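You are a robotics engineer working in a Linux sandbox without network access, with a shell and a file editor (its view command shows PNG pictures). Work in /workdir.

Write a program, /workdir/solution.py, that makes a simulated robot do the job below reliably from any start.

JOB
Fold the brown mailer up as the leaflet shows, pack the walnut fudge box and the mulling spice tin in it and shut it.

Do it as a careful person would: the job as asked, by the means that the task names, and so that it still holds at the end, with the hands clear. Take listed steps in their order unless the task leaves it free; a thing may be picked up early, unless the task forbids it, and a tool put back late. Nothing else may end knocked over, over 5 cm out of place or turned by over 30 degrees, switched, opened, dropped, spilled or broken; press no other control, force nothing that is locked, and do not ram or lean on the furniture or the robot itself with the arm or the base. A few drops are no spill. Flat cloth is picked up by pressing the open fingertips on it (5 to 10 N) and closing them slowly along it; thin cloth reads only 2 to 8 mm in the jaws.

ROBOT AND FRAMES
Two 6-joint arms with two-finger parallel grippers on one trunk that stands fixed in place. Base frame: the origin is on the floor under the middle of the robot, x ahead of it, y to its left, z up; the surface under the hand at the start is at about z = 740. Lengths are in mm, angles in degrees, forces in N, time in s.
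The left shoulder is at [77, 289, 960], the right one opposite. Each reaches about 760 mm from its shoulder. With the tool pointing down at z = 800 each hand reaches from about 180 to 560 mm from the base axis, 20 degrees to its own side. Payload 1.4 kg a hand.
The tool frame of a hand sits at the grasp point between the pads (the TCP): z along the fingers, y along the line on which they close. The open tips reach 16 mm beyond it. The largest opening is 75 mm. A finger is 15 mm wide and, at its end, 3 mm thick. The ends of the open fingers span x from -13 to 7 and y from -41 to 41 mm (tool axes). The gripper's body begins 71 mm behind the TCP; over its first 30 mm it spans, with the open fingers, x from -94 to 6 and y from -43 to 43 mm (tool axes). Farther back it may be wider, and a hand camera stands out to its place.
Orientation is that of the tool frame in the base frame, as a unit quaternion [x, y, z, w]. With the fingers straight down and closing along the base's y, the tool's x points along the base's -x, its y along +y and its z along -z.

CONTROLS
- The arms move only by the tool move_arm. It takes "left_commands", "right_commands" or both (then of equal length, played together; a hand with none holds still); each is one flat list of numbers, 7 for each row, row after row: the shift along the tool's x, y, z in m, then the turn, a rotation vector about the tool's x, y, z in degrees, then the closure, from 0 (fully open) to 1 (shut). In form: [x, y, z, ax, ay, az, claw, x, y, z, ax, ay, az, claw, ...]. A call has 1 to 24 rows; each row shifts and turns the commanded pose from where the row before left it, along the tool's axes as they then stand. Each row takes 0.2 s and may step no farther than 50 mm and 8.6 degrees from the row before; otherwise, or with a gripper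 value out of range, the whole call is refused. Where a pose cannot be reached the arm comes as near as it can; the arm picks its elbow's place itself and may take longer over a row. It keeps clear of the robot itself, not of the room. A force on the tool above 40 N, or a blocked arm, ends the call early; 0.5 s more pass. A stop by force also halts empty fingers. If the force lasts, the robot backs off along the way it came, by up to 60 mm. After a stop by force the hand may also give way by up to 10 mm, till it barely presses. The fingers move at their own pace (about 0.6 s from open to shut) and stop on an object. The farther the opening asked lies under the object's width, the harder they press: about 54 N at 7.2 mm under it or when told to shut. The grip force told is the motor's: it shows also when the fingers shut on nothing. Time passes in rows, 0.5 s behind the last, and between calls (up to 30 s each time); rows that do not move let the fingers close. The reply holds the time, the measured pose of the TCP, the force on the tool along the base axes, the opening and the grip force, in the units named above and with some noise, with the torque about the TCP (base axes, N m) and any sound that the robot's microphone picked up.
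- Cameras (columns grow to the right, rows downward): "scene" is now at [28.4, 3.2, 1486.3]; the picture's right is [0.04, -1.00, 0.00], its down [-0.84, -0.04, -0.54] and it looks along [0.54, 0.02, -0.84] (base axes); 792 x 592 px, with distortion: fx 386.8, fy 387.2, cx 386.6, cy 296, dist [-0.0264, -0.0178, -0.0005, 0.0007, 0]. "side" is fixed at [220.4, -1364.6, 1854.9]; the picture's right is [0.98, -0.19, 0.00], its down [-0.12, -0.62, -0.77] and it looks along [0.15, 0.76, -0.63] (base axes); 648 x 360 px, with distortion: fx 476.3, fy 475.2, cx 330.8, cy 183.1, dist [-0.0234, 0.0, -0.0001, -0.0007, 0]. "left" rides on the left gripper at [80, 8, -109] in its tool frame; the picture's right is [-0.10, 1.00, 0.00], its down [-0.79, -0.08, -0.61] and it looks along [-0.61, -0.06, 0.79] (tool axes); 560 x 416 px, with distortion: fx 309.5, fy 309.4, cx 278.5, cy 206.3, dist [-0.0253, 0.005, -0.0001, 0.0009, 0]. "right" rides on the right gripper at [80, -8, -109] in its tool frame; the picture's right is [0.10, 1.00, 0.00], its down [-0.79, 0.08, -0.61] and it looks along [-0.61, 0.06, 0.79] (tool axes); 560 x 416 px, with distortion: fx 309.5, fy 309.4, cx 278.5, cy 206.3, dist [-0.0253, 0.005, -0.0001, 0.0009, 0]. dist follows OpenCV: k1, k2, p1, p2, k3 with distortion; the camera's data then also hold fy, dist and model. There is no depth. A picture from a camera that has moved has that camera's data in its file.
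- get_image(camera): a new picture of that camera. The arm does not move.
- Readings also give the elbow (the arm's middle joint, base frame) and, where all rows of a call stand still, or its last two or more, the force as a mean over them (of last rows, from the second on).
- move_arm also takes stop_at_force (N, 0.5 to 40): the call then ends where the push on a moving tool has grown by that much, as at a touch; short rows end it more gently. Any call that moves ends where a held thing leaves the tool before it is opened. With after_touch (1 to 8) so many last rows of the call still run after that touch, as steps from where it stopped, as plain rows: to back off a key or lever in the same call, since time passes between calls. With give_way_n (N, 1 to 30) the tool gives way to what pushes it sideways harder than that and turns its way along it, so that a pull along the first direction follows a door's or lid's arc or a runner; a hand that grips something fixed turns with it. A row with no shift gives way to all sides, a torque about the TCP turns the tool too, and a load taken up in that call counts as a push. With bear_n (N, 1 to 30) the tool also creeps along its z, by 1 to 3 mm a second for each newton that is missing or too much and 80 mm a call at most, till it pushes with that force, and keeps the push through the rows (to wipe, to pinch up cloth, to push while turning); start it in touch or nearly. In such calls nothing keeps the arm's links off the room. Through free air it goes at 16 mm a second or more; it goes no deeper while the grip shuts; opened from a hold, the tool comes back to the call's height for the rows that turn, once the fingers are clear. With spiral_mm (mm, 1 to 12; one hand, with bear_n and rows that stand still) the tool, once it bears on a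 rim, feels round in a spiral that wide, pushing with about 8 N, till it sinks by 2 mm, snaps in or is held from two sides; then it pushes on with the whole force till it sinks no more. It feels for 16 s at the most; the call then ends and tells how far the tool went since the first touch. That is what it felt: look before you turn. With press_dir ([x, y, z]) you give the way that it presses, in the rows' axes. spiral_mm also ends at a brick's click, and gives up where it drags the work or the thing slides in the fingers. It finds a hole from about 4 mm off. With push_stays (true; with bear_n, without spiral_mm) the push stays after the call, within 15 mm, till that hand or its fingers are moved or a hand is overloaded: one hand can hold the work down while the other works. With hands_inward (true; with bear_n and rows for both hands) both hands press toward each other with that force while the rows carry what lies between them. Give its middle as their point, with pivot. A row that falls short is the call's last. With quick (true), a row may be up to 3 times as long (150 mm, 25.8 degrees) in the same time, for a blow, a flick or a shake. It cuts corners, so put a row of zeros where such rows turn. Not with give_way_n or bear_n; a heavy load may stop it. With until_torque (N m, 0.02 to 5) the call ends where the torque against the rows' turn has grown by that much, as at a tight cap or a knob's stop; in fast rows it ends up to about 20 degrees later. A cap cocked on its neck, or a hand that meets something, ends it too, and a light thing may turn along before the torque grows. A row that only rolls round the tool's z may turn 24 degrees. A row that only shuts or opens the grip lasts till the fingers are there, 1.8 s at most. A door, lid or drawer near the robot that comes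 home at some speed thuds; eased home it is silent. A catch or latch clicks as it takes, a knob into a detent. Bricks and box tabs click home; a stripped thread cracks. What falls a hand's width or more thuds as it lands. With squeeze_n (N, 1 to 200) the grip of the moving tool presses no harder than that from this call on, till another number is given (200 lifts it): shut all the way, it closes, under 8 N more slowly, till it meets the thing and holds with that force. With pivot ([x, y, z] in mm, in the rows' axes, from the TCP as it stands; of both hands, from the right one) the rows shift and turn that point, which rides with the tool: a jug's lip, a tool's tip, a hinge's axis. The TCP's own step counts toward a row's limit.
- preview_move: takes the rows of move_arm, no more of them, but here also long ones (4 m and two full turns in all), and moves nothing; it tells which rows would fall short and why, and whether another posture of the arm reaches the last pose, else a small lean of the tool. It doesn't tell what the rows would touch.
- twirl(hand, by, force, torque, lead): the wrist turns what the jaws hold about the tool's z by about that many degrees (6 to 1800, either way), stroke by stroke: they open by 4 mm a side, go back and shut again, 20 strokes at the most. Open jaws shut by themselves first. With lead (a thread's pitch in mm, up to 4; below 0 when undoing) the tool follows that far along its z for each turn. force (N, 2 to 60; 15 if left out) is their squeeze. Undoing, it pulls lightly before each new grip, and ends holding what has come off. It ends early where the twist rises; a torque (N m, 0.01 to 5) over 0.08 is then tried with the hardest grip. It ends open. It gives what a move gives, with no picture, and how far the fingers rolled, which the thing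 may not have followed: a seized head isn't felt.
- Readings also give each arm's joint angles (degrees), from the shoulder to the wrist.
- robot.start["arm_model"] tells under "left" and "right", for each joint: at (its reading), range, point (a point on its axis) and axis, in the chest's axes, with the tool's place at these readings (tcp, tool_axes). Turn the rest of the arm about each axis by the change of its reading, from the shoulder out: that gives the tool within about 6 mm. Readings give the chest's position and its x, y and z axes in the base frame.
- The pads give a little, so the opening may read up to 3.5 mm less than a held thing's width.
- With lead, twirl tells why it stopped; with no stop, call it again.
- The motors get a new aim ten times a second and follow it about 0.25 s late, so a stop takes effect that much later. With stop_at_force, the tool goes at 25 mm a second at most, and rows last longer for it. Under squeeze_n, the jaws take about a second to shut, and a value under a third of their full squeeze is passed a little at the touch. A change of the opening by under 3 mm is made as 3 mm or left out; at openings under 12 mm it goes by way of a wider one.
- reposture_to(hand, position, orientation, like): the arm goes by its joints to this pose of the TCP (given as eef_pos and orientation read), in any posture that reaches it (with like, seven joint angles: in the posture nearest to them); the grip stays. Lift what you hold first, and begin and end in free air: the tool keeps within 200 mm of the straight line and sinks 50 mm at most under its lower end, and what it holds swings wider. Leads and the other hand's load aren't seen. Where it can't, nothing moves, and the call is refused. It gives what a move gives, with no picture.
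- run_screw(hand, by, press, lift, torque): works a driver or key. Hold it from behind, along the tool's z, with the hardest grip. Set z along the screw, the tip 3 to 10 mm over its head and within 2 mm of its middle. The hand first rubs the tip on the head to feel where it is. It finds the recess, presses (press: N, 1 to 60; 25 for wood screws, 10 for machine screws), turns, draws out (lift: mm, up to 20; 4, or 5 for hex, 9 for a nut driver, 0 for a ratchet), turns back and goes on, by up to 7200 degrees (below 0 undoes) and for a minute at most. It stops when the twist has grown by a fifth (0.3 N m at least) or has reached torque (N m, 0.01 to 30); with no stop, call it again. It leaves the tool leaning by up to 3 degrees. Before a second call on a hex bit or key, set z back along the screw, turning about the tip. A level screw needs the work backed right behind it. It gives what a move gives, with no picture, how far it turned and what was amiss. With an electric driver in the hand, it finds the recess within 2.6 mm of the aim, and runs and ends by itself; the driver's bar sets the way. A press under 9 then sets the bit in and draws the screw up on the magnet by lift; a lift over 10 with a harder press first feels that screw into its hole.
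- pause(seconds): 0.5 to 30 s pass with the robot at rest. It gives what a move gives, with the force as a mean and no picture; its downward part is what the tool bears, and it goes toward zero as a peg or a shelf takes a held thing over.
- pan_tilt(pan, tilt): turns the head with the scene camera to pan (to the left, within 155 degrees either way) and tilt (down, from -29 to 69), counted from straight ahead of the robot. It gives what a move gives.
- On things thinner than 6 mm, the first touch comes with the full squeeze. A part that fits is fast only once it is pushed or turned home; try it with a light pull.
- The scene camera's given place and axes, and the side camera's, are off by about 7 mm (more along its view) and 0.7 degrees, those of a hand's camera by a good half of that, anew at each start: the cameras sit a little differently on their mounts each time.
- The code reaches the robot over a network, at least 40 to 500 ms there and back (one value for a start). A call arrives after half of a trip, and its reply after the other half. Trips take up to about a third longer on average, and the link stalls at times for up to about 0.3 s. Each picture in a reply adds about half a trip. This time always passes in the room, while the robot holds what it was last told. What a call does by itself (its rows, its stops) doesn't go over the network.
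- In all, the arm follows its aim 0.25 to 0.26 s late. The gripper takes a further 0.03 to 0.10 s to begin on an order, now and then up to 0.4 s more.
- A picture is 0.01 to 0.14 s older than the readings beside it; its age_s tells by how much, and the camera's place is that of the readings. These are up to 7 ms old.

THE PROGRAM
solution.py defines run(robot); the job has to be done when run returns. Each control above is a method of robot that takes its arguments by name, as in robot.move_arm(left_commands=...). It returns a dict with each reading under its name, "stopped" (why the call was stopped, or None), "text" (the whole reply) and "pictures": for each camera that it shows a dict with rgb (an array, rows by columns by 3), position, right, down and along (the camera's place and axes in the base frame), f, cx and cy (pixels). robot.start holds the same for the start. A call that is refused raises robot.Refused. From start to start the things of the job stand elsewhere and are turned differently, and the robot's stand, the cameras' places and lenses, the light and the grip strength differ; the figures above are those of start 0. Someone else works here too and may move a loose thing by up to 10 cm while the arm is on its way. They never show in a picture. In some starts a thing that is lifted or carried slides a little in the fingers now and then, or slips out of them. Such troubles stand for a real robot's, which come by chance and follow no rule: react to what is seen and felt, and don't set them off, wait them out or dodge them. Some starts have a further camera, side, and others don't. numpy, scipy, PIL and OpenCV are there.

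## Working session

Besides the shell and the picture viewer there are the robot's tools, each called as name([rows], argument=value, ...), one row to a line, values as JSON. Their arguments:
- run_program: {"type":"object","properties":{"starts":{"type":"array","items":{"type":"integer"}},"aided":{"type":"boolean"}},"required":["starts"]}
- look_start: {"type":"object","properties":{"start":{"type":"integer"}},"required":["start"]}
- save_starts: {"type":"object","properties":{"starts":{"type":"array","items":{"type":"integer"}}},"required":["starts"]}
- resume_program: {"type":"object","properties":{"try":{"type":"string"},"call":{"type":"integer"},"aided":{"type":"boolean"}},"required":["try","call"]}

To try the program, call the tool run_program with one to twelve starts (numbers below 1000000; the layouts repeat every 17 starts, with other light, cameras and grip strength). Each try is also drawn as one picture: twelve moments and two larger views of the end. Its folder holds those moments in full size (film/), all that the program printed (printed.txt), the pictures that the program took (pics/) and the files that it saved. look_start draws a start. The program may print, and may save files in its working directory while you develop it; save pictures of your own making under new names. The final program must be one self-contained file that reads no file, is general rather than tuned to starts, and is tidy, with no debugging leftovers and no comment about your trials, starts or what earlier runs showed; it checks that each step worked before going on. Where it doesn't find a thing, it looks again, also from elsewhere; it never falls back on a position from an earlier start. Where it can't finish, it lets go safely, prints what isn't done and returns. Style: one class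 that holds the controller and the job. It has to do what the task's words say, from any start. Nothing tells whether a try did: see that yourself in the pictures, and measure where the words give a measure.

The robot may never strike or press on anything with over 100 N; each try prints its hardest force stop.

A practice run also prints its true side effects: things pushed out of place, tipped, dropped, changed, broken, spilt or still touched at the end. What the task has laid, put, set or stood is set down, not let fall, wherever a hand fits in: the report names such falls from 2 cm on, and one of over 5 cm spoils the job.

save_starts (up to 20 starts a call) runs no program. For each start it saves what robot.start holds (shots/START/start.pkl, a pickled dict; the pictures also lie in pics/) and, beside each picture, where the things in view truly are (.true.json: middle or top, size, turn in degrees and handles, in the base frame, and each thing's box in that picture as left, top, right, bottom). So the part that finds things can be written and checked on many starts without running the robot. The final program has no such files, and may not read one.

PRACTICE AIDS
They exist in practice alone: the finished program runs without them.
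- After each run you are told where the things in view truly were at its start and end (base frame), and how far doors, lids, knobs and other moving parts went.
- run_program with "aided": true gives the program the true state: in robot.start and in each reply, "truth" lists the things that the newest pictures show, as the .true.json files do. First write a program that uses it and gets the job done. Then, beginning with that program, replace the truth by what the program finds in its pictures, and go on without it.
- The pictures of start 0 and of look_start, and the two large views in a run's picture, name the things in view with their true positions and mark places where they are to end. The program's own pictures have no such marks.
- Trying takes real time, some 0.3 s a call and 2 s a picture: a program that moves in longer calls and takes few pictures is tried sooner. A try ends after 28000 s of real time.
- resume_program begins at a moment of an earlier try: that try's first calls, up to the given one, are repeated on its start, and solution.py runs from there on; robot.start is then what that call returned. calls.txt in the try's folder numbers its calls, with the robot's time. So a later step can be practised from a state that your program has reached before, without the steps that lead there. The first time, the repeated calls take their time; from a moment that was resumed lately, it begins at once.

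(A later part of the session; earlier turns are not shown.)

```bash
cd /workdir; cat src/0_head.py src/1_arm.py
```

```text
"""Fold a one-piece mailer with two arms, pack two things in it and shut it.

Lengths are in mm and angles in degrees. The mailer's frame has its origin on the table under
the middle of its floor, with u toward the lid, v to the left and z up.
"""
from collections import namedtuple

import cv2
import numpy as np
from scipy.ndimage import gaussian_filter, map_coordinates
from scipy.optimize import least_squares
from scipy.spatial.transform import Rotation

LEFT, RIGHT = 1, -1
NAME = {LEFT: 'left', RIGHT: 'right'}
TABLE = 740.0
CARD = 3.0

# The arms: the joints that move, their stiffness (N m/rad), flex (deg/N m) and play (deg).
JOINTS = [0, 1, 3, 4, 5, 6]
STIFFNESS = np.array([350, 420, 300, 18, 17, 15.])
FLEX = np.array([0, .02, .08, .2, .1, .06])
PLAY = np.array([0, 0, 0, .14, .1, .1])
STRAIGHT = 24.0  # the elbow's angle is kept above this, well short of a stretched arm
OPEN = 75.0
TIP = np.array([0, 0, 16.])
# A finger's cross sections in the tool's frame: z, least x, greatest x, thickness.
FINGER = np.array([(-50, -90, 6, 28), (-35, -50, 6, 18), (-20, -35, 6, 10), (0, -15, 6, 5), (16, -2, 5.5, 2.5)])
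# What is calibrated for each arm, with its spread: joint zeros, the base's shift and tilt,
# the camera's shift and turn on its mount, and a common scale.
SPREAD = np.array([4] * 6 + [15] * 3 + [.3] * 2 + [4, 4, 6] + [.5] * 3 + [.003])
TYPICAL = np.array([0] * 9 + [-.1, -.8] + [0] * 6 + [.005])

# The left half of the flat blank's outline, from the front wall round to the tuck flap.
OUTLINE = [(-110.5, 0), (-112, 5), (-116, 9), (-121.5, 10.5), (-121.5, 95), (-118, 95), (-118, 124),
           (-103.5, 148.3), (-66, 148.3), (-62, 144.5), (-62, 95), (-59.5, 98), (-59.5, 161), (-56, 161),
           (-56, 168), (-54.5, 227), (54.5, 227), (56, 168), (56, 161), (59.5, 161), (59.5, 98), (62, 95),
           (62, 144.5), (66, 148.3), (103.5, 148.3), (118, 124), (118, 95), (121.5, 95), (124, 87),
           (127, 98), (133, 108.5), (143, 120), (156, 131), (172, 140), (212, 140), (228, 87), (236, 87),
           (236, 82), (277, 82), (287, 77), (291.5, 67), (291.5, 0)]

# The panels of the left half as they lie flat: parent, a point of the crease, its axis, corners.
PANELS = {
    'floor': (None, None, None, [(-59, 98), (59, 98)]),
    'front': ('floor', (-59, 0), (0, 1), [(-121.5, 95), (-59, 95)]),
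    'back': ('floor', (59, 0), (0, -1), [(59, 95), (121.5, 95)]),
    'lid': ('back', (122, 0), (0, -1), [(122, 87), (236, 87)]),
    'tuck': ('lid', (236, 0), (0, -1), [(236, 82), (277, 82), (287, 77), (291.5, 67)]),
    'front ear': ('front', (0, 95), (1, 0), [(-118, 95), (-118, 124), (-103.5, 148.3), (-62, 148.3), (-62, 95)]),
    'back ear': ('back', (0, 95), (1, 0), [(62, 95), (62, 148.3), (103.5, 148.3), (118, 124), (118, 95)]),
    'outer': ('floor', (0, 98.2), (1, 0), [(-59.5, 98), (-59.5, 161), (59.5, 161), (59.5, 98)]),
    'top': ('outer', (0, 161.3), (1, 0), [(-56, 161.3), (-56, 168.6), (56, 168.6), (56, 161.3)]),
    'inner': ('top', (0, 168.6), (1, 0), [(-56, 168.6), (-54.5, 227), (54.5, 227), (56, 168.6)]),
    'wing': ('lid', (0, 87), (1, 0), [(124, 87), (127, 98), (133, 108.5), (143, 120), (156, 131), (172, 140),
                                      (212, 140), (228, 87)]),
}
WHOLE = ('floor', 'front', 'back', 'lid', 'tuck')

# A waypoint of a hand: its true pose, the jaws' opening, and the force that it is to bear.
Key = namedtuple('Key', 'pose width force', defaults=(None, (0, 0, 0)))


class Stuck(Exception):
    """A step that cannot be done or did not work."""


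def unit(v):
    return np.asarray(v, float) / np.linalg.norm(v)


def turn(vector):
    """The rotation matrix of a rotation vector given in degrees."""
    return cv2.Rodrigues(np.radians(np.asarray(vector, float)))[0]


def turn_of(matrix):
    """The rotation vector, in degrees, of a rotation matrix."""
    if np.trace(matrix) < 2.99:
        return np.degrees(cv2.Rodrigues(np.ascontiguousarray(matrix))[0].ravel())
    return np.degrees((matrix - matrix.T)[[2, 0, 1], [1, 2, 0]] / 2)


def rx(angle):
    return turn([angle, 0, 0])


def ry(angle):
    return turn([0, angle, 0])


def rz(angle):
    return turn([0, 0, angle])


def pose(point, axes=np.eye(3)):
    matrix = np.eye(4)
    matrix[:3, :3], matrix[:3, 3] = axes, point
    return matrix


def inverse(matrix):
    return pose(-matrix[:3, :3].T @ matrix[:3, 3], matrix[:3, :3].T)


def place(matrix, points):
    return np.asarray(points, float) @ matrix[:3, :3].T + matrix[:3, 3]


def twist(six):
    """The pose of a shift and a rotation vector."""
    return pose(six[:3], turn(six[3:]))


def twist_of(matrix):
    return np.r_[matrix[:3, 3], turn_of(matrix[:3, :3])]


def nearest_rotation(matrix):
    u, _, vt = np.linalg.svd(matrix)
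    return u @ vt


def wrench(force, lever=(0, 0, 0)):
    """A force (N) with its moment (N mm) about the middle of the fingertips."""
    return np.asarray(force, float) if len(force) == 6 else np.r_[force, np.cross(lever, force)]


def raised(matrix, height):
    return pose([0, 0, height]) @ matrix


def panel_frames(folds):
    """For each (panel, side) the pose that takes its flat corners to where the folds put them."""
    frames = {('floor', 0): np.eye(4)}
    for name, (parent, point, axis, _) in list(PANELS.items())[1:]:
        for side in (0,) if name in WHOLE else (LEFT, RIGHT):
            crease = np.array([point[0], point[1] * side, CARD / 2])
            spin = turn(np.array([axis[0] * side, axis[1], 0]) * folds.get((name, side), 0))
            frames[name, side] = frames[parent, 0 if parent in WHOLE else side] @ pose(crease - spin @ crease, spin)
    return frames


def panel_corners(name, side):
    corners = np.array(PANELS[name][3], float)
    return corners * [1, side] if side else np.vstack([corners, corners[::-1] * [1, -1]])


def finger_surface(width):
    """Points on both fingers, in the tool's frame."""
    z = np.arange(-40., 16.5)
    low, high, thick = (np.interp(z, FINGER[:, 0], FINGER[:, k]) for k in (1, 2, 3))
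    return np.vstack([np.c_[low + share * (high - low), side * (width / 2 + out * thick), z]
                      for share in (0, .5, 1) for out in (0, 1) for side in (1, -1)])


def within(corners, points):
    """Which points lie inside a convex polygon."""
    edges, offsets = np.roll(corners, -1, 0) - corners, points[:, None, :2] - corners
    sides = edges[:, 0] * offsets[..., 1] - edges[:, 1] * offsets[..., 0]
    return (sides >= 0).all(1) | (sides <= 0).all(1)


DOWN = np.diag([-1., 1, -1])


class MailerJob:
    """The controller of the two arms and the job that they do."""

    def __init__(self, robot):
        self.robot = robot
        self.reply = robot.start
        self.model, self.mount, self.error = {}, {}, {}
        self.command, self.key, self.joints, self.trim = {}, {}, {}, {}
        chest = np.array([0, 0, robot.start['chest position'][2]])
        for hand, name in NAME.items():
            arm = robot.start['arm_model'][name]
            self.model[hand] = dict(
                at=np.array(arm['at'], float)[JOINTS], range=np.array(arm['range'], float)[JOINTS],
                point=np.array(arm['point'], float)[JOINTS] + chest,
                axis=[unit(arm['axis'][j]) for j in JOINTS],
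                tool=pose(arm['tcp'] + chest, nearest_rotation(np.array(arm['tool_axes']).T)))
            self.mount[hand] = inverse(self.reading(hand)) @ self.given_pose(robot.start['pictures'][name])
            self.error[hand] = TYPICAL.copy()
            self.rebase(hand)
        self.scene_fix = np.eye(4)
        self.box = None

    # ---------------------------------------------------------------- kinematics

    def chain(self, hand, q):
        """The tool's pose as the motors would read it, with the joints' places and axes."""
        arm, matrix, points, axes = self.model[hand], np.eye(4), [], []
        for point, axis, angle in zip(arm['point'], arm['axis'], q - arm['at']):
            points.append(place(matrix, point))
            axes.append(matrix[:3, :3] @ axis)
            spin = turn(axis * angle)
            matrix = matrix @ pose(point - spin @ point, spin)
        return matrix @ arm['tool'], np.array(points), np.array(axes)

    def torques(self, hand, q, force):
        """The joints' torques (N m) from the arm's weight and from a force on the fingertips."""
        tool, points, axes = self.chain(hand, q)
        middles = [*(points[1:4] + points[2:5]) / 2, points[5], place(tool, [-35, 0, -95])]
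        weights = -9.81 * np.array([0, 1.2, 1., .45, .35, .75])
        beyond = np.cumsum(weights[::-1])[::-1]
        moments = np.cumsum((np.vstack([points[0], middles]) * weights[:, None])[::-1], 0)[::-1]
        levers = moments - points * beyond[:, None]
        weight = axes[:, 0] * levers[:, 1] - axes[:, 1] * levers[:, 0]
        load = wrench(force)
        return weight / 1000, (np.cross(axes, place(tool, TIP) - points) @ load[:3] + axes @ load[3:]) / 1000

    def sag(self, hand, q, force=(0, 0, 0)):
        """How far the links lie from the motors' angles under their load."""
        torque = sum(self.torques(hand, q, force))
        return FLEX * torque + PLAY * np.tanh(torque / .05)

    def base(self, hand, error):
        shoulder = self.model[hand]['point'][1] * [0, 0, 1]
        return pose(shoulder + error[6:9], turn([*error[9:11], 0])) @ pose(-shoulder)

    def true_pose(self, hand, q, force=(0, 0, 0)):
        error = self.error[hand]
        return self.base(hand, error) @ self.chain(hand, q + error[:6] + self.sag(hand, q, force))[0]

    def solve(self, hand, goal, q):
        """The joint angles near q at which the motors read the goal, and how far they miss it."""
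        weight, limits = np.array([1, 1, 1, 3.5, 3.5, 3.5]), self.model[hand]['range']
        for _ in range(60):
            tool, points, axes = self.chain(hand, q)
            miss = np.r_[goal[:3, 3] - tool[:3, 3], turn_of(goal[:3, :3] @ tool[:3, :3].T)] * weight
            if np.linalg.norm(miss) < .03:
                break
            jacobian = np.vstack([np.radians(np.cross(axes, tool[:3, 3] - points)).T, axes.T]) * weight[:, None]
            step = np.linalg.solve(jacobian.T @ jacobian + .008 * np.eye(6), jacobian.T @ miss)
            q = np.clip(q + step * min(1, 20 / np.abs(step).max()), limits[:, 0] - 12, limits[:, 1] + 12)
        return q, np.linalg.norm(miss)

    def motors_for(self, hand, goal, q=None, force=(0, 0, 0)):
        """The motor angles that truly bring the tool to the goal, and their least room to a limit."""
        error, limits = self.error[hand], self.model[hand]['range']
        q = np.array([20, 30, 90, 50, 90, 0.]) if q is None else q
        links, miss = self.solve(hand, inverse(self.base(hand, error)) @ goal, q + error[:6])
        q = links - error[:6]
        q = q - self.sag(hand, q, force)
        room = min((q - limits[:, 0]).min(), (limits[:, 1] - q).min(), q[2] - STRAIGHT)
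        return q, room if miss < .5 else -99

    def reaches(self, hand, goals, room):
        return all(self.motors_for(hand, goal)[1] > room for goal in goals)

    def reading(self, hand):
        name = NAME[hand]
        return pose(self.reply[name + '_eef_pos'], Rotation.from_quat(self.reply[name + '_orientation']).as_matrix())

    def motors(self, hand):
        return self.solve(hand, self.reading(hand), np.array(self.reply[NAME[hand] + '_joint angles'])[JOINTS])[0]

    def where(self, hand):
        """Where the tool truly is."""
        return self.true_pose(hand, self.motors(hand), self.key[hand].force)

    def felt(self, hand):
        return np.array(self.reply[NAME[hand] + '_ft_force'])

    def opening(self, hand):
        return self.reply[NAME[hand] + '_width']

    # ---------------------------------------------------------------- motion

    def rebase(self, hand):
        """Go on from where the hand has got to."""
        self.command[hand], self.joints[hand], self.trim[hand] = self.reading(hand), self.motors(hand), np.zeros(6)
        width = self.key[hand].width if hand in self.key else self.opening(hand)
        self.key[hand] = Key(self.true_pose(hand, self.joints[hand]), width)

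    def play(self, rows, **options):
        """Send each hand through its rows, each a waypoint with the motor angles that reach it."""
        count = max(map(len, rows.values()))
        for first in range(0, count, 24):
            commands = {}
            for hand, path in rows.items():
                numbers = []
                for key, q in (path + path[-1:] * count)[first:min(first + 24, count)]:
                    give = np.degrees(self.torques(hand, q, key.force)[1] / STIFFNESS)
                    limits = self.model[hand]['range']
                    aim = self.chain(hand, np.clip(q - give + self.trim[hand], limits[:, 0] + .3, limits[:, 1] - .3))[0]
                    step = twist_of(inverse(self.command[hand]) @ aim)
                    numbers += [*step[:3] / 1000, *step[3:], np.clip(1 - key.width / OPEN, 0, 1)]
                    self.command[hand], self.key[hand], self.joints[hand] = aim, key, q
                commands[NAME[hand] + '_commands'] = [float(number) for number in numbers]
            self.reply = self.robot.move_arm(**commands, **options)
            if self.reply['stopped'] or 'out of reach' in self.reply['text']:
                for hand in rows:
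                    self.rebase(hand)
                raise Stuck(f"a move was cut short ({self.reply['stopped'] or 'out of reach'})")

    def rows(self, hand, keys, step, by_joints):
        """Cut the way through the waypoints into rows of about the given length."""
        path, last, q = [], self.key[hand], self.joints[hand]
        for key in keys if isinstance(keys, list) else [keys]:
            key = key if isinstance(key, Key) else Key(key)
            key = key._replace(width=last.width if key.width is None else key.width, force=wrench(key.force))
            start, end = q, self.motors_for(hand, key.pose, q, key.force)[0]
            ends = place(last.pose, TIP), place(key.pose, TIP)
            spin = turn_of(last.pose[:3, :3].T @ key.pose[:3, :3])
            needs = [np.linalg.norm(ends[1] - ends[0]) / step, np.linalg.norm(spin) / min(6, step * .7),
                     np.abs(end - start).max() / 5 * by_joints, np.linalg.norm((key.force - wrench(last.force))[:3]) / 8, 1]
            for share in np.linspace(0, 1, int(np.ceil(max(needs) - 1e-6)) + 1)[1:]:
                force = (1 - share) * wrench(last.force) + share * key.force
                if by_joints:
                    q = start + share * (end - start)
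                    goal = self.true_pose(hand, q)
                else:
                    axes = last.pose[:3, :3] @ turn(spin * share)
                    goal = pose(ends[0] + share * (ends[1] - ends[0]) - axes @ TIP, axes)
                q, room = self.motors_for(hand, goal, q, force)
                if room < 0:
                    raise Stuck(f'the {NAME[hand]} hand cannot reach {np.round(goal[:3, 3])} {np.round(q)}')
                path.append((Key(goal, last.width + share * (key.width - last.width), force), q))
            last = key
        return path

    def move(self, ways, step=8, by_joints=False, **options):
        """Move the hands through their waypoints, in straight lines unless by_joints is set."""
        self.play({hand: self.rows(hand, keys, step, by_joints) for hand, keys in ways.items()}, **options)

    def travel(self, ways):
        for hand in ways:
            self.trim[hand] = np.zeros(6)
        self.move(ways, 35, by_joints=True)

    def hold(self, hands, rows=2, width=None, **options):
        """Stand still for some rows, with the jaws going to the given opening."""
        keys = {hand: self.key[hand] if width is None else self.key[hand]._replace(width=width) for hand in hands}
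        self.play({hand: [(key, self.joints[hand])] * rows for hand, key in keys.items()}, **options)

    def settle(self, hands):
        """Make up for what the joints trail their command by."""
        for hand in hands:
            self.trim[hand] = np.clip(self.trim[hand] + self.joints[hand] - self.motors(hand), -3, 3)
        self.hold(hands, 1)

    def park(self, hands=(LEFT, RIGHT), width=None):
        self.travel({hand: Key(pose([280, 430 * hand, 960], DOWN), width) for hand in hands})

    def spot(self, side, point, axes=DOWN, tip=TIP):
        """The tool's pose with its tip at a point of the mailer, given for the left side."""
        mirror = np.diag([1., side, 1])
        axes = mirror @ axes @ mirror
        return self.box @ pose(mirror @ point - axes @ (mirror @ tip), axes)

    def against(self, side, panel, folds, point, axes, gap=0., force=0., width=0.):
        """The waypoint at which the shut fingers lie on a panel's outer face, their tip by a point of it.

        The panel, the folds, the point and the axes are given for the left side."""
        key = (panel, 0 if panel in WHOLE else LEFT)
        frame = panel_frames({(name, 0 if name in WHOLE else LEFT): angle for name, angle in folds.items()})[key]
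        tool = pose(place(frame, [*point, 0]) - axes @ TIP, axes)
        surface = place(inverse(frame) @ tool, finger_surface(width))
        depth = surface[within(panel_corners(*key), surface), 2].max(initial=0)
        outward = -frame[:3, 2]
        goal = self.spot(side, place(tool, TIP) + outward * (depth + gap), axes)
        return Key(goal, width, self.box[:3, :3] @ (outward * [1, side, 1]) * force)
```

```bash
cd /workdir; cat src/2_see.py src/3_cal.py; cat dev/harness.py dev/mk.sh
```

```text
    # ---------------------------------------------------------------- pictures

    @staticmethod
    def given_pose(picture):
        axes = np.column_stack([picture['right'], picture['down'], picture['along']])
        return pose(picture['position'], nearest_rotation(axes))

    def look(self, hand=None):
        """A picture from a hand's camera, or else the head's, with the camera's true pose."""
        name = NAME.get(hand, 'scene')
        picture = dict(self.robot.get_image(camera=name)['pictures'][name])
        if hand:
            picture['pose'] = self.where(hand) @ self.mount[hand] @ twist(self.error[hand][11:17])
        else:
            picture['pose'] = self.scene_fix @ self.given_pose(picture)
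        picture['smooth'] = gaussian_filter(picture['rgb'].astype(np.float32), (.7, .7, 0))
        return picture

    @staticmethod
    def project(picture, points, camera=None):
        local = place(inverse(picture['pose'] if camera is None else camera), points)
        x, y = np.moveaxis(local[..., :2] / np.maximum(local[..., 2:], 1e-3), -1, 0)
        k1, k2, p1, p2 = picture.get('dist', [0] * 4)[:4]
        r2 = np.minimum(x * x + y * y, 2.5)
        gain = 1 + k1 * r2 + k2 * r2 * r2
        column = (x * gain + 2 * p1 * x * y + p2 * (r2 + 2 * x * x)) * picture['f'] + picture['cx']
        row = (y * gain + p1 * (r2 + 2 * y * y) + 2 * p2 * x * y) * picture.get('fy', picture['f']) + picture['cy']
        return np.stack([column, row], -1)

    @staticmethod
    def blank_outline():
        half = np.array(OUTLINE, float)
        return np.vstack([half, (half * [1, -1])[-2:0:-1]])

    def outline_points(self):
        """Points along the flat blank's free edges, with their outward normals."""
        corners, points, normals = self.blank_outline(), [], []
        for a, b in zip(corners, np.roll(corners, -1, 0)):
            length = np.linalg.norm(b - a)
            for share in np.linspace(3, length - 3, max(2, int(length / 4))) / length if length >= 9 else []:
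                u, v = a + share * (b - a)
                if not (55 < abs(u) < 63 and 95 < abs(v) < 152):
                    points.append([u, v, CARD])
                    normals.append([(a - b)[1] / length, (b - a)[0] / length, 0])
        return np.array(points), np.array(normals)

    def card_edges(self, picture, camera, points, normals, reach):
        """Where brown gives way to the table near each point: pixels, their normals, and which count."""
        pixels = self.project(picture, points, camera)
        along = self.project(picture, points + np.cross(normals, [0, 0, 1]), camera) - pixels
        across = along[:, ::-1] * [1, -1] / (np.linalg.norm(along, axis=1)[:, None] + 1e-9)
        across *= np.sign((across * (self.project(picture, points + normals, camera) - pixels)).sum(1))[:, None]
        steps = np.arange(-reach - 4, reach + 4.1, .5)
        probes = pixels[:, None] + across[:, None] * steps[:, None]
        red, green, blue = (map_coordinates(picture['smooth'][..., k], [probes[..., 1], probes[..., 0]], order=1,
                                            mode='nearest') for k in range(3))
        light = (red + green + blue) / 3
        fall = (np.roll(red - blue, 2, 1) - np.roll(red - blue, -2, 1)) / (np.roll(light, 4, 1) + 25)
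        fall[:, :8] = fall[:, -8:] = 0
        index, best = np.arange(len(points)), np.clip(fall.argmax(1), 8, len(steps) - 9)
        before, peak, after = (fall[index, best + k] for k in (-1, 0, 1))
        offset = steps[best] + np.clip(.25 * (before - after) / np.minimum(before - 2 * peak + after, -1e-6), -.5, .5)
        size = picture['rgb'].shape[1::-1]
        good = (place(inverse(camera), points)[:, 2] > 20) & ((pixels > 4) & (pixels < np.array(size) - 5)).all(1)
        good &= (peak > .07) & (light[index, best + 8] > .35 * light[index, best - 6]) & (light[index, best - 6] > 25)
        return pixels + across * offset[:, None], across, good

    def sight_blank(self, picture, reaches=(36, 28, 20, 12, 6, 3, 3)):
        """The camera's pose in the flat blank's frame, the weight of that fit, and its count of edge points."""
        points, normals = self.outline_points()
        camera = inverse(self.box) @ picture['pose']
        for reach in reaches:
            edges, across, good = self.card_edges(picture, camera, points, normals, reach)

            def misses(x):
                pixels = self.project(picture, points[good], camera @ twist(x))
                return np.r_[((pixels - edges[good]) * across[good]).sum(1), x * np.repeat([.02, .07], 3)]

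            fit = least_squares(misses, np.zeros(6), loss='cauchy', f_scale=max(.5, reach / 6))
            camera = camera @ twist(fit.x)
        slopes = np.column_stack([(misses(step) - misses(0 * step)) / 1e-3 for step in np.eye(6) * 1e-3])
        spread = np.linalg.inv(slopes.T @ slopes) * 1.5 ** 2 + np.diag(np.repeat([.3, .09], 3) ** 2)
        matched = np.abs(fit.fun[:-6]) < 1
        return camera, np.linalg.cholesky(np.linalg.inv(spread)).T, matched.sum() * (matched.sum() > .6 * good.sum())

    # ---------------------------------------------------------------- calibration

    def viewpoints(self, hand, count):
        """Well spread poses from which the hand's camera sees the blank, in a short order."""
        random, found = np.random.default_rng(1), []
        while len(found) < 6 * count:
            axes = turn([*random.normal(0, 23, 2), 0]) @ rz(random.uniform(-150, 90) * hand) @ DOWN
            sight = axes @ self.mount[hand][:3, 2]
            target = place(self.box, [random.uniform(-20, 130), random.uniform(-40, 100) * hand, 0])
            camera = target - sight * random.uniform(200, 300)
            goal = pose(camera - axes @ self.mount[hand][:3, 3], axes)
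            if sight[2] > -.65 or goal[2, 3] < TABLE + 85:
                continue
            q, room = self.motors_for(hand, goal)
            ahead = np.r_[self.chain(hand, q)[1][3:, 0], camera[0], goal[0, 3]]
            if room > 9 and 225 < ahead.min() and ahead.max() < self.box[0, 3] + 260:
                found.append((q, goal))
        chosen = [min(found, key=lambda view: view[1][2, 2])]
        while len(chosen) < count:
            chosen.append(max(found, key=lambda view: min(np.linalg.norm(view[0] - q) for q, _ in chosen)))
        order = [chosen.pop(0)]
        while chosen:
            order.append(chosen.pop(int(np.argmin([np.abs(q - order[-1][0]).max() for q, _ in chosen]))))
        return [goal for _, goal in order]

    def see_fingertips(self, hand, pictures):
        """The pixels of the open fingers' ends, which stand dark against all that was seen."""
        light = gaussian_filter(np.max([picture['rgb'].mean(2) for picture in pictures], 0), .5)
        camera, found = self.mount[hand] @ twist(self.error[hand][11:17]), []
        for side in (1, -1):
            point = np.array([5.5, side * (OPEN / 2 + 1.3), 15.5])
            column, row = self.project(pictures[0], point, camera).astype(int) - [20, 25]
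            window = cv2.resize(light[row:row + 45, column:column + 40], None, fx=4, fy=4)
            rows, columns = np.nonzero(window < (np.percentile(window, 2) + np.percentile(window, 70)) / 2)
            if len(rows) and rows.min() > 8:
                top = rows < rows.min() + 5
                found.append((point, (np.array([columns[top].mean(), rows.min()]) - 1.5) / 4 + [column, row]))
        return found

    def fit_arm(self, hand, sights, tips=(), touches=()):
        """Fit the arm's errors to its sights of the blank and its fingertips, and to its touches."""
        sags = [self.sag(hand, sight['q']) for sight in sights]

        def misses(x):
            error = TYPICAL + x * SPREAD
            base, mount, out = self.base(hand, error), self.mount[hand] @ twist(error[11:17]), [x]
            for sight, sag in zip(sights, sags):
                seen = sight['box'] @ pose(sight['camera'][:3, 3] * (1 + error[17]), sight['camera'][:3, :3])
                camera = base @ self.chain(hand, sight['q'] + error[:6] + sag)[0] @ mount
                out.append(sight['weight'] @ twist_of(inverse(seen) @ camera))
            for point, pixel in tips:
                out.append((self.project(sights[0]['picture'], point, mount) - pixel) / .6)
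            for q, height in touches:
                out.append([(place(base @ self.chain(hand, q + error[:6])[0], TIP)[2] - height) / .3])
            return np.concatenate(out)

        fit = least_squares(misses, (self.error[hand] - TYPICAL) / SPREAD, loss='soft_l1', f_scale=2.5, max_nfev=8)
        self.error[hand] = TYPICAL + fit.x * SPREAD
        self.key[hand] = self.key[hand]._replace(pose=self.true_pose(hand, self.joints[hand]))
        return np.sqrt(np.mean(fit.fun ** 2))

    def calibrate(self, hand):
        """Learn where the hand and its camera truly are, with the flat blank as the gauge."""
        sights, touches, lags = [], [], []
        for goal in self.viewpoints(hand, 12):
            self.travel({hand: [Key(goal, OPEN)] * 2})
            picture = self.look(hand)
            lags.append((self.command[hand], self.reading(hand)))
            camera, weight, count = self.sight_blank(picture)
            if count > 50:
                sights.append(dict(q=self.motors(hand), box=self.box, camera=camera, weight=weight, picture=picture))
                self.fit_arm(hand, sights)
        if len(sights) < 6:
            raise Stuck(f'the {NAME[hand]} camera does not see the blank')
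        slip = least_squares(lambda x: np.ravel([twist_of(inverse(read) @ twist(x) @ aim) * np.repeat([1, 3], 3)
                                                 for aim, read in lags]), np.zeros(6)).x
        self.command[hand] = twist(slip) @ self.command[hand]
        tips = self.see_fingertips(hand, [sight['picture'] for sight in sights])
        self.fit_arm(hand, sights, tips)
        points = (0, 130), (20, 20), (-80, 50), (90, 70), (0, 195), (-25, 60), (170, 100), (-90, 115)
        goals = [pose(place(self.box, [u, v * hand, CARD + TIP[2]]), rz(-20 * hand) @ DOWN) for u, v in points]
        for goal in [goal for goal in goals if goal[0, 3] > 230 and self.reaches(hand, [raised(goal, 30), goal], 4)][:3]:
            self.travel({hand: [Key(raised(goal, 30), 0), raised(goal, 8)]})
            self.move({hand: [goal, Key(raised(goal, -1), force=(0, 0, 10))]}, 3)
            q = self.motors(hand)
            if self.felt(hand)[2] > 5:
                touches.append((q + self.sag(hand, q, self.felt(hand)), TABLE + CARD))
            self.move({hand: [goal, raised(goal, 30)]}, 15)
        miss = self.fit_arm(hand, sights, tips, touches)
        self.park([hand])
        self.dbg_cal = (sights, tips, touches, slip, miss)
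        return miss < 2.5



# ======================================================================== DEV
import pickle, base64, time, zlib
np.set_printoptions(precision=1, suppress=True, linewidth=170)
class Spy:
    def __init__(s, robot, n=0):
        s.t=0; s.r=robot; s.start=robot.start; s.n=n; s.truth={}; s.seen=[]; s.Refused=robot.Refused; s.note(robot.start)
    def note(s,r):
        for t in r.get('truth') or []: s.truth[t['name'].replace('brown mailer ','')]=t
        s.seen=[t['name'].replace('brown mailer ','') for t in r.get('truth') or []]; s.t=r.get('time_s',getattr(s,'t',0))
    def __getattr__(s,name):
        def call(**kw):
            r=getattr(s.r,name)(**kw); s.n+=1; s.note(r)
            odd=[l for l in r['text'].split('\n') if l and not any(l.startswith(x) for x in ('time_s','left_','right_','chest','head','left joints','right joints'))]
            if odd and name!='get_image': print('  [%d]'%s.n,' | '.join(odd)[:300])
            return r
        return call
class Dev(MailerJob):
    def __init__(s, robot, state=None):
        s.pics=[]
        if state is None: MailerJob.__init__(s, Spy(robot))
        else:
            d=pickle.loads(zlib.decompress(base64.b64decode(state))); s.robot=Spy(robot,d.pop('_n')); s.robot.truth={**d.pop('_truth'),**s.robot.truth}; s.__dict__.update(d); s.key={h:Key(*k) for h,k in s.key.items()}; s.reply=robot.start
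    def mark(s,name):
        s.hold([LEFT],1)
        d={k:v for k,v in s.__dict__.items() if k not in('robot','reply','pics') and not k.startswith('dbg')}; d['key']={h:tuple(k) for h,k in s.key.items()}; d['_n']=s.robot.n; d['_truth']=s.robot.truth
        open(f'state_{name}.txt','w').write(base64.b64encode(zlib.compress(pickle.dumps(d))).decode()); print(f'== {name}: call {s.robot.n} t={s.robot.t} cpu={time.process_time():.0f}')
    def look(s,hand=None):
        p=MailerJob.look(s,hand); s.pics.append({**{k:v for k,v in p.items() if k!='smooth'},'n':s.robot.n,'hand':hand,'box':s.box,'truth':dict(s.robot.truth),'seen':s.robot.seen,'tools':{h:(s.where(h),s.opening(h)) for h in NAME},'q':{h:s.motors(h) for h in NAME}}); return p
    def dump(s): pickle.dump(s.pics,open('pics.pkl','wb'))
    def show(s,h,tag=''):
        W=inverse(s.box)@s.where(h); K=inverse(s.box)@s.key[h].pose
        print(f'{s.robot.n} {tag} {NAME[h][0]} tip',place(W,TIP),'err',place(W,TIP)-place(K,TIP),'rot',turn_of(W[:3,:3]@K[:3,:3].T),'F',s.felt(h),'w',s.opening(h),'g',s.reply[NAME[h]+'_grasp_force'])
    def angles(s,tag=''):
        ab=lambda n:''.join(w[0] for w in n.split()) if ' ' in n else n
        m=s.robot.truth.get('brown mailer')
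        print(f'{s.robot.n} {tag} box',m['centre'],m['yaw'],m['tilt'],' '.join(f"{ab(n)}={t['now']:.0f}" for n,t in sorted(s.robot.truth.items()) if 'now' in t and n in s.robot.seen and abs(t['now'])>=.5))
    def true_box(s):
        m=s.robot.truth['brown mailer']; return pose([m['centre'][0],m['centre'][1],TABLE],rz(m['yaw']+90))
#!/bin/bash
# usage: mk.sh experiment.py [state file]
cd /workdir; cat src/[0-8]*.py dev/harness.py > solution.py
if [ -n "$2" ]; then echo "STATE='$(cat $2)'" >> solution.py; else echo "STATE=None" >> solution.py; fi
cat $1 >> solution.py; cat src/[0-8]*.py dev/harness.py > dev/job.py; python3 -c "import ast;ast.parse(open('solution.py').read())"
```

```bash
cd /workdir; cat dev/fake.py dev/e9.py dev/e10.py dev/e11.py; cat runs/019_start9/printed.txt; ls runs/019_start9 runs/019_start9/film
```

```text
import sys; sys.path.insert(0,'/workdir/dev')
from job import *
from scipy.spatial import ConvexHull
def boxpts(x,y,z): return np.array([[a,b,c] for a in x for b in y for c in z],float)
def hand_parts(w):
    parts=[]
    for s in(1,-1):
        sec=[(16,-3,6,2.5),(0,-15,6,5),(-20,-35,6,10),(-35,-50,6,18),(-52,-94,6,28),(-66,-94,6,28)]
        for a,b in zip(sec,sec[1:]):
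            parts.append(('f%+d'%s,np.vstack([boxpts([x0,x1],[s*w/2,s*min(w/2+t,max(52,w/2+18))],[z]) for z,x0,x1,t in(a,b)])))
    parts.append(('rail',boxpts([-94,6],[-52,52],[-66,-100])))
    t=np.linspace(0,6.28,10); parts.append(('motor',np.array([[-44+31*np.cos(a),31*np.sin(a),z] for a in t for z in(-100,-190)])))
    parts.append(('wrist',boxpts([-80,-8],[-40,40],[-190,-275])))
    parts.append(('cam',boxpts([69,91],[-19,19],[-98,-122]))); parts.append(('stalk',np.vstack([boxpts([70,80],[-6,6],[-112,-120]),boxpts([-15,-5],[-6,6],[-135,-145])])))
    return parts
_c={}
def hand_cloud(w):
    w=round(w)
    if w not in _c:
        P=[];L=[]
        for n,p in hand_parts(w):
            for tri in ConvexHull(p).simplices:
                a,b,c=p[tri]; k=int(max(np.linalg.norm(b-a),np.linalg.norm(c-a),np.linalg.norm(c-b))/(2.5 if n[0]=='f' else 6))+1
                g=np.array([(i/k,j/k) for i in range(k+1) for j in range(k+1-i)]); q=a+g[:,:1]*(b-a)+g[:,1:]*(c-a); P.append(q); L+=[n]*len(q)
        P=np.vstack(P); _,i=np.unique(np.round(P/1.5),axis=0,return_index=True); _c[w]=(P[i],np.array(L)[i])
    return _c[w]
def polydist(P,c):
    d=np.full(len(P),1e9); ins=np.ones(len(P),bool); sg=np.sign(np.sum(c[:,0]*np.roll(c[:,1],-1)-c[:,1]*np.roll(c[:,0],-1)))
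    for a,b in zip(c,np.roll(c,-1,0)):
        e=b-a; t=np.clip((P-a)@e/(e@e),0,1); d=np.minimum(d,np.linalg.norm(P-a-t[:,None]*e,axis=1)); ins&=sg*(e[0]*(P[:,1]-a[1])-e[1]*(P[:,0]-a[0]))>=0
    return np.where(ins,-d,d)
def clear(B,folds,M,w,lim=8):
    P,L=hand_cloud(w); W=place(M,P); out={}
    def rec(n,d):
        i=d.argmin()
        if d[i]<lim: out[n]=(round(float(d[i]),1),f'{L[i]}@{P[i,2]:.0f}' if L[i][0]=='f' else str(L[i]))
    rec('table',W[:,2]-TABLE); rec('deck',np.maximum(W[:,0]-152,W[:,2]-895)-10)
    for k,Fr in panel_frames(folds).items():
        Q=place(inverse(B@Fr),W); d=polydist(Q[:,:2],panel_corners(*k)); h=np.abs(Q[:,2]-1.5)-1.5
        rec(k[0]+' LR'[k[1]].strip(),np.where((d<0)&(h<0),np.maximum(d,h),np.hypot(np.maximum(d,0),np.maximum(h,0))))
    return out
def handgap(A,wa,Bm,wb):
    from scipy.spatial import cKDTree
    return cKDTree(place(A,hand_cloud(wa)[0][::3])).query(place(Bm,hand_cloud(wb)[0][::3]))[0].min()
def draw(B,folds,tools,az=200,el=25,size=(420,330),sc=.8,ctr=(20,0,70)):
    a,e=np.radians([az,el]); d=np.array([np.cos(a)*np.cos(e),np.sin(a)*np.cos(e),np.sin(e)]); r=unit(np.cross([0,0,1],d)); u=np.cross(d,r)
    im=np.full((size[1],size[0],3),235,np.uint8); zb=np.full(im.shape[:2],-1e9); faces=[]
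    for k,Fr in panel_frames(folds).items():
        c=panel_corners(*k); faces.append((place(Fr,np.c_[c,np.full(len(c),1.5)]),np.array([215,170,110]),1))
    for (M,w),col in zip(tools,([90,110,200],[90,180,110])):
        for n,p in hand_parts(w):
            for t in ConvexHull(p).simplices: faces.append((place(inverse(B)@M,p[t]),np.array(col),0))
    gy,gx=np.mgrid[:size[1],:size[0]]
    for f,col,ed in faces:
        q=np.c_[(f-ctr)@r*sc+size[0]/2,-(f-ctr)@u*sc+size[1]/2]; n=np.cross(f[1]-f[0],f[-1]-f[0]); n/=np.linalg.norm(n)+1e-9
        m=np.zeros(im.shape[:2],np.uint8); cv2.fillPoly(m,[np.round(q).astype(np.int32)],1)
        if ed: cv2.polylines(m,[np.round(q).astype(np.int32)],True,2)
        c=np.linalg.lstsq(np.c_[q,np.ones(len(q))],f@d,rcond=None)[0]; ok=m>0; z=np.full(m.shape,-1e9); z[ok]=np.clip(c[0]*gx[ok]+c[1]*gy[ok]+c[2],(f@d).min(),(f@d).max()); ok&=z>zb
        zb[ok]=z[ok]; im[ok]=col*(.55+.45*abs(n@unit([.3,.5,.8]))); im[ok&(m==2)]=40
    return im
def sheet(ims,cols,name='/workdir/tmp/a.png'):
    h=max(i.shape[0] for i in ims); w=max(i.shape[1] for i in ims); rows=(len(ims)+cols-1)//cols; o=np.zeros((rows*h,cols*w,3),np.uint8)
    for k,i in enumerate(ims): o[k//cols*h:k//cols*h+i.shape[0],k%cols*w:k%cols*w+i.shape[1]]=i
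    cv2.imwrite(name,o[...,::-1])
class Refused(Exception): pass
class Fake:
    Refused=Refused
    def __init__(s,n=9,state=None):
        s.start=pickle.load(open(f'/workdir/shots/{n}/start.pkl','rb')); s.k=MailerJob(s); s.r=dict(s.start); s.t=0
        import json; s.start['truth']=s.truth=json.load(open(f'/workdir/shots/{n}/pics/000_scene.true.json'))['things']
        m=s.truth[0]; s.B=pose([*m['centre'][:2],TABLE],rz(m['yaw']+90)); s.cmd=dict(s.k.command); s.q=dict(s.k.joints); s.w={h:75 for h in NAME}; s.trace=[]
        if state:
            d=pickle.loads(zlib.decompress(base64.b64decode(state))); s.cmd=dict(d['command']); s.q=dict(d['joints']); s.k.error=d['error']; s.B=d['box']; s.w={h:d['key'][h][1] for h in NAME}
            s.truth=list(d['_truth'].values()); s.start={**s.start,**s.reply(),'pictures':s.start['pictures']}
    def reply(s):
        r=dict(time_s=round(s.t,1),stopped=None,text='',truth=s.truth,pictures={})
        for h,n in NAME.items():
            q=np.zeros(7); q[JOINTS]=s.q[h]
            r.update({n+'_eef_pos':s.cmd[h][:3,3],n+'_orientation':Rotation.from_matrix(s.cmd[h][:3,:3]).as_quat(),n+'_joint angles':q,n+'_width':s.w[h],n+'_ft_force':[0,0,0.],n+'_grasp_force':0,n+'_moment':[0,0,0]})
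        return r
    def move_arm(s,left_commands=None,right_commands=None,**kw):
        C={h:np.reshape(c,(-1,7)) for h,c in((1,left_commands),(-1,right_commands)) if c is not None}; n={len(c) for c in C.values()}; assert len(n)==1; n=n.pop(); assert n<=24
        for i in range(n):
            for h,c in C.items():
                x=c[i]
                if np.linalg.norm(x[:3])>.05 or np.linalg.norm(x[3:6])>8.6: raise Refused(f'row too long {x}')
                s.cmd[h]=s.cmd[h]@twist(np.r_[x[:3]*1000,x[3:6]]); s.q[h],e=s.k.solve(h,s.cmd[h],s.q[h]); s.w[h]=75*(1-x[6]); assert e<1
            s.t+=.2
        s.t+=.7; return s.reply()
    def pause(s,seconds): return s.reply()
    def get_image(s,camera):
        p=dict(s.start['pictures'][camera]); h={'left':1,'right':-1}.get(camera)
        if h:
            C=s.k.true_pose(h,s.q[h])@s.k.mount[h]; p.update(position=C[:3,3],right=C[:3,0],down=C[:3,1],along=C[:3,2])
        C=s.k.given_pose(p); im=np.zeros_like(p['rgb']); im[:]=(150,155,135); o=s.k.blank_outline(); o=np.vstack([a+(b-a)*np.linspace(0,1,8)[:,None] for a,b in zip(o,np.roll(o,-1,0))])
        cv2.fillPoly(im,[(s.k.project(p,place(s.B,np.c_[o,o[:,0]*0+3]),C).clip(-3e3,3e3)*16).astype(np.int32)],(205,165,110),cv2.LINE_AA,4)
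        if h:
            for n,pt in hand_parts(s.w[h])[:10]: cv2.fillConvexPoly(im,cv2.convexHull((s.k.project(p,pt,s.k.mount[h])*16).astype(np.int32)),(50,50,50),cv2.LINE_AA,4)
        p['rgb']=im; return dict(pictures={camera:p},text='',stopped=None,truth=s.truth)
if __name__=='__main__':
    import runpy,os; os.chdir('/workdir/tmp'); g=runpy.run_path('/workdir/solution.py'); g['run'](Fake(int(sys.argv[1]),g.get('STATE')))
def run(robot):
    j=Dev(robot); j.park(); p=j.look(); j.box=j.true_box()
    cam,w,n=j.sight_blank(p); j.scene_fix=j.box@cam@inverse(p['pose']); print('scene',n,(j.box@cam-p['pose'])[:3,3])
    for h in NAME:
        j.calibrate(h); s,t,to,slip,miss=j.dbg_cal
        print(len(s),len(t),len(to),'slip',np.round(slip,2).tolist(),'miss',miss); print(np.round(j.error[h],2).tolist())
        print('tips',[j.project(s[0]['picture'],a,j.mount[h]@twist(j.error[h][11:17]))-b for a,b in t],'touch',[round(place(j.base(h,j.error[h])@j.chain(h,q+j.error[h][:6])[0],TIP)[2]-z,2) for q,z in to])
    j.look(); j.angles(); j.mark('cal'); j.dump()
def run(robot):
    j=Dev(robot,STATE); h=RIGHT; phi=25
    j.box=pose([405.2,-68.2,TABLE],rz(-4.1))
    def K(th,w,dz=0,F=0,share=1):
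        tip=np.array([5,35+1,16]); G=j.spot(h,[-53,45,3+dz],ry(th)@rx(-phi)@rz(-90)@DOWN,tip)
        return Key(G,w,wrench([0,0,F],share*G[:3,:3]@(tip*[1,h,0])))
    j.travel({h:[K(-2.4,73,60),K(-2.4,73,8)]}); j.settle([h])
    j.move({h:[K(-2.4,73,0),K(-2.4,73,-.5,24,0)]},3)
    j.hold([h],4,55,squeeze_n=10); j.show(h,'squeezed')
    for th in (5,35,47):
        j.move({h:K(th,55,-.5,24)},4); j.show(h,th); j.angles()
    j.hold([h],3,75); j.angles('open')
    j.move({h:[K(47,75),K(30,75,3),K(10,75,70)]},8); j.angles('free'); j.box=j.true_box(); j.mark('a')
    P=j.spot(LEFT,[15,50,3],rx(-35)@ry(-3)@DOWN,[3,0,16])
    j.travel({LEFT:[Key(raised(P,70),0),raised(P,8)]}); j.move({LEFT:[P,Key(raised(P,-.5),0,[0,0,20])]},3); j.show(LEFT,'hold')
    a=j.robot.truth['front wall']['now']; A=lambda al,gap=0,F=0: j.against(h,'front',{'front':al},[-110,45],ry(np.interp(al,[30,120],[-35,-5]))@rx(-20)@rz(-90)@DOWN,gap,F)
    K0=A(a,7); j.travel({h:[K0._replace(pose=pose([-25,0,60])@K0.pose),K0._replace(pose=pose([-22,0,12])@K0.pose)]}); j.move({h:K0}); j.show(h,'under'); j.look(h)
    for top in (65,90,105,120,135):
        j.move({h:[A(x,0,2.5) for x in np.arange(a,top+.1,(top-a)/np.ceil((top-a)/5))]},5); j.show(h,top); j.angles(); j.settle([h]); j.show(h,top); j.angles()
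        j.move({h:[A(x) for x in np.arange(top,top-41,-5)]},8); j.angles('rest'); a=top-40
        if top==105: j.look()
    robot.pause(seconds=20); j.look(); j.angles('later'); j.dump()
def run(robot):
    j=Dev(robot,STATE); h=RIGHT; phi=22
    j.box=pose([405.2,-68.2,TABLE],rz(-4.1))
    def K(th,w,cmd=None,dz=-.5,F=22,share=1):
        tip=np.array([5,w/2+1.2,16]); G=j.spot(h,[-52,45,3+dz],ry(th)@rx(-phi)@rz(-90)@DOWN,tip)
        return Key(G,w if cmd is None else cmd,wrench([0,0,F],share*G[:3,:3]@(tip*[1,h,0])))
    now=lambda: j.robot.truth['front wall']['now']
    j.travel({h:[K(-2.4,73,73,60,0),K(-2.4,73,73,8,0)]}); j.settle([h])
    j.move({h:[K(-2.4,73,73,0,0),K(-2.4,73,share=0)]},3)
    j.move({h:[K(-2.4,70,60,share=.5)]*4},squeeze_n=10); j.show(h,'squeezed'); w=j.opening(h)+1
    for top in (22,45,45):
        j.move({h:K(top,w,w-10)},3); j.show(h,top); j.angles()
        j.move({h:[K(top,75)]*3}); j.angles('open'); a=now()
        j.move({h:K(-1.5,75)},8); j.angles('back'); w=min(72,6+62.5*np.cos(np.radians(a))+1.5*np.sin(np.radians(a)))
        j.move({h:[K(-1.5,x) for x in np.arange(75,w+2,-6)]+[K(-1.5,w,w-10)]*3}); j.show(h,'sq %.0f'%w); j.angles(); w=j.opening(h)+1
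    j.look(h)
    j.move({h:[K(0,x) for x in np.arange(w,7,-3)]}); j.show(h,'shut'); j.angles(); j.look()
    for top in (0,15,30,45):
        j.move({h:[K(0,8)]*2+[K(top,8)]},4); j.show(h,top); j.angles()
        j.move({h:[K(top,x) for x in (20,35,50,60)]}); j.angles('open')
        j.move({h:[K(0,60)]+[K(0,x) for x in (50,40,30,20,12)]} if top<45 else {h:[K(45,70),K(45,70,F=0,dz=0)]})
    robot.pause(seconds=20); j.look(); j.angles('later'); j.dump()
77 squeezed r tip [-91.  -41.9   2.8] err [-2.7 -1.6 -0. ] rot [-0.3  0.5  0.1] F [-1.3  0.1 25.3] w 66.6 g 6.6
78 22 r tip [-86.1 -41.8  17.2] err [-2.3 -1.5 -0.1] rot [-0.7  0.1  0.2] F [-0.1 -0.7 21.6] w 63.8 g 8.2
78  box [403.0, -68.0, 741.0] -94.0 0 fw=26
79 open box [403.0, -68.0, 742.0] -94.0 0 fw=6
80 back box [403.0, -68.0, 742.0] -94.0 0 fw=6
81 sq 68 r tip [-93.3 -42.9   1.7] err [-5.9 -2.5 -1.8] rot [-0.7  0.9  0.4] F [-2.5 -0.4 25.2] w 64.3 g 11.6
81  box [403.0, -68.0, 742.0] -94.0 0 fw=6
82 45 r tip [-80.6 -43.2  28. ] err [-6.  -2.9  0.3] rot [-1.   1.3  0.8] F [-3.9  0.3 16.7] w 56.7 g 15.7
82  box [403.0, -68.0, 741.0] -94.0 0 fw=54
83 open box [403.0, -68.0, 742.0] -94.0 0 fw=23
84 back box [403.0, -68.0, 742.0] -94.0 0 fw=22
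85 sq 64 r tip [-91.6 -42.4   2.8] err [-6.3 -2.  -0.7] rot [-0.6  1.1  0.4] F [-2.8  0.5 26.3] w 57.5 g 10.9
85  box [402.0, -68.0, 742.0] -94.0 0 fw=22
86 45 r tip [-78.5 -42.8  26.2] err [-6.3 -2.4  0.9] rot [-1.   1.3  0.7] F [ 0.4  1.5 14.7] w 54.4 g 7.8
86  box [402.0, -68.0, 741.0] -94.0 0 fw=71
87 open box [402.0, -68.0, 742.0] -94.0 0 fw=33
88 back box [402.0, -68.0, 742.0] -94.0 0 fw=33
89 sq 59 r tip [-89.4 -42.9   2.4] err [-6.7 -2.6 -1.1] rot [-0.5  1.1  0.3] F [-2.  -1.1 25.5] w 52.7 g 4.2
89  box [401.0, -68.0, 742.0] -94.0 0 fw=33
91 shut r tip [-64.4 -42.3   3.9] err [-6.9 -1.9 -0.5] rot [-0.4  1.4  0.7] F [-2.3  1.1 26.7] w 6.3 g 2.4
91  box [401.0, -68.0, 741.0] -94.0 0 fw=86
93 0 r tip [-65.  -41.8   4.1] err [-7.8 -1.4 -0.2] rot [-0.4  1.4  0.4] F [-2.  -1.  27.5] w 8.4 g 0.7
93  box [401.0, -68.0, 741.0] -94.0 0 fw=84
94 open box [401.0, -68.0, 742.0] -94.0 0 fw=45
96 15 r tip [-63.8 -42.9   5.9] err [-7.2 -2.6  0.3] rot [-0.7  1.4  0.4] F [-0.2  0.5 23.3] w 8.0 g 0.0
96  box [401.0, -68.0, 741.0] -94.0 0 fw=99
97 open box [401.0, -68.0, 742.0] -94.0 0 fw=51
  [99] stopped in row 13 (right hand): the held thing left the tool; the commanded pose is now the measured one
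Traceback (most recent call last):
  File "solution.py", line 602, in run
    j.move({h:[K(0,8)]*2+[K(top,8)]},4); j.show(h,top); j.angles()
    ~~~~~~^^^^^^^^^^^^^^^^^^^^^^^^^^^^^
  File "solution.py", line 325, in move
    self.play({hand: self.rows(hand, keys, step, by_joints) for hand, keys in ways.items()}, **options)
    ~~~~~~~~~^^^^^^^^^^^^^^^^^^^^^^^^^^^^^^^^^^^^^^^^^^^^^^^^^^^^^^^^^^^^^^^^^^^^^^^^^^^^^^^^^^^^^^^^^^
  File "solution.py", line 295, in play
    raise Stuck(f"a move was cut short ({self.reply['stopped'] or 'out of reach'})")
<run_path>.Stuck: a move was cut short (stopped in row 13 (right hand): the held thing left the tool; the commanded pose is now the measured one)
runs/019_start9:
calls.txt
film
film.png
pics
printed.txt
solution.py

runs/019_start9/film:
00_138s.png
01_146s.png
02_146s.png
03_154s.png
04_164s.png
05_164s.png
06_174s.png
07_174s.png
08_181s.png
09_190s.png
10_190s.png
11_197s.png
```

View /workdir/start0/pics/000_scene.png

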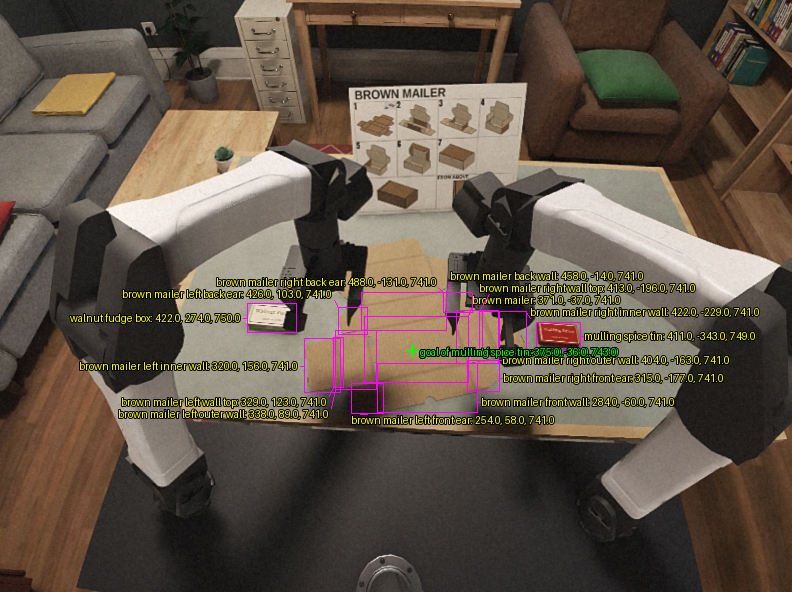

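```bash
cd /workdir; ls tmp pics | head -80; ls runs/016_start9/pics | head -50; cat shots/9/pics/000_scene.true.json | python3 -m json.tool | head -120
```

```text
pics:

tmp:
a.png
c0.pkl
c8.pkl
cal.pkl
o.txt
ov0.png
ov1.png
ov2.png
p3.pkl
pics.pkl
state_a.txt
state_cal.txt
000_left.json
000_left.png
000_right.json
000_right.png
000_scene.json
000_scene.png
000_side.json
000_side.png
002_scene.json
002_scene.png
005_left.json
005_left.png
007_left.json
007_left.png
010_left.json
010_left.png
012_left.json
012_left.png
015_left.json
015_left.png
017_left.json
017_left.png
020_left.json
020_left.png
024_left.json
024_left.png
026_left.json
026_left.png
029_left.json
029_left.png
031_left.json
031_left.png
034_left.json
034_left.png
050_right.json
050_right.png
052_right.json
052_right.png
055_right.json
055_right.png
057_right.json
057_right.png
060_right.json
060_right.png
062_right.json
062_right.png
065_right.json
065_right.png
067_right.json
067_right.png
{
    "time_s": 0.0,
    "things": [
        {
            "name": "brown mailer",
            "centre": [
                405.0,
                -68.0,
                741.0
            ],
            "size": [
                196.0,
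                118.0,
                3.0
            ],
            "yaw": -94.0,
            "tilt": 0,
            "foot_top_z": [
                740.0,
                743.0
            ],
            "box": [
                360,
                285,
                455,
                338
            ]
        },
        {
            "name": "walnut fudge box",
            "centre": [
                436.0,
                265.0,
                750.0
            ],
            "size": [
                110.0,
                52.0,
                20.0
            ],
            "yaw": -119.0,
            "tilt": 0,
            "foot_top_z": [
                740.0,
                760.0
            ],
            "box": [
                225,
                278,
                282,
                321
            ]
        },
        {
            "name": "brown mailer inside",
            "top": [
                409.0,
                -68.0,
                743.0
            ],
            "size": [
                152.0,
                91.0
            ],
            "yaw": -94.0
        },
        {
            "name": "mulling spice tin",
            "centre": [
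                462.0,
                -382.0,
                749.0
            ],
            "size": [
                85.0,
                50.0,
                18.0
            ],
            "yaw": -77.0,
            "tilt": 0,
            "foot_top_z": [
                740.0,
                758.0
            ],
            "box": [
                530,
                269,
                570,
                297
            ]
        },
        {
            "name": "brown mailer right outer wall",
            "centre": [
                396.0,
                -198.0,
                741.0
            ],
            "moves": "turns",
            "axis": [
                -1.0,
                0.07,
                0.0
            ],
            "pivot": [
                398.0,
                -166.0,
                741.0
            ],
            "now": -0.0,
            "shut_open": [
                90.0,
                0.0
            ],
            "box": [
                453,
                288,
                486,
                340
            ]
```

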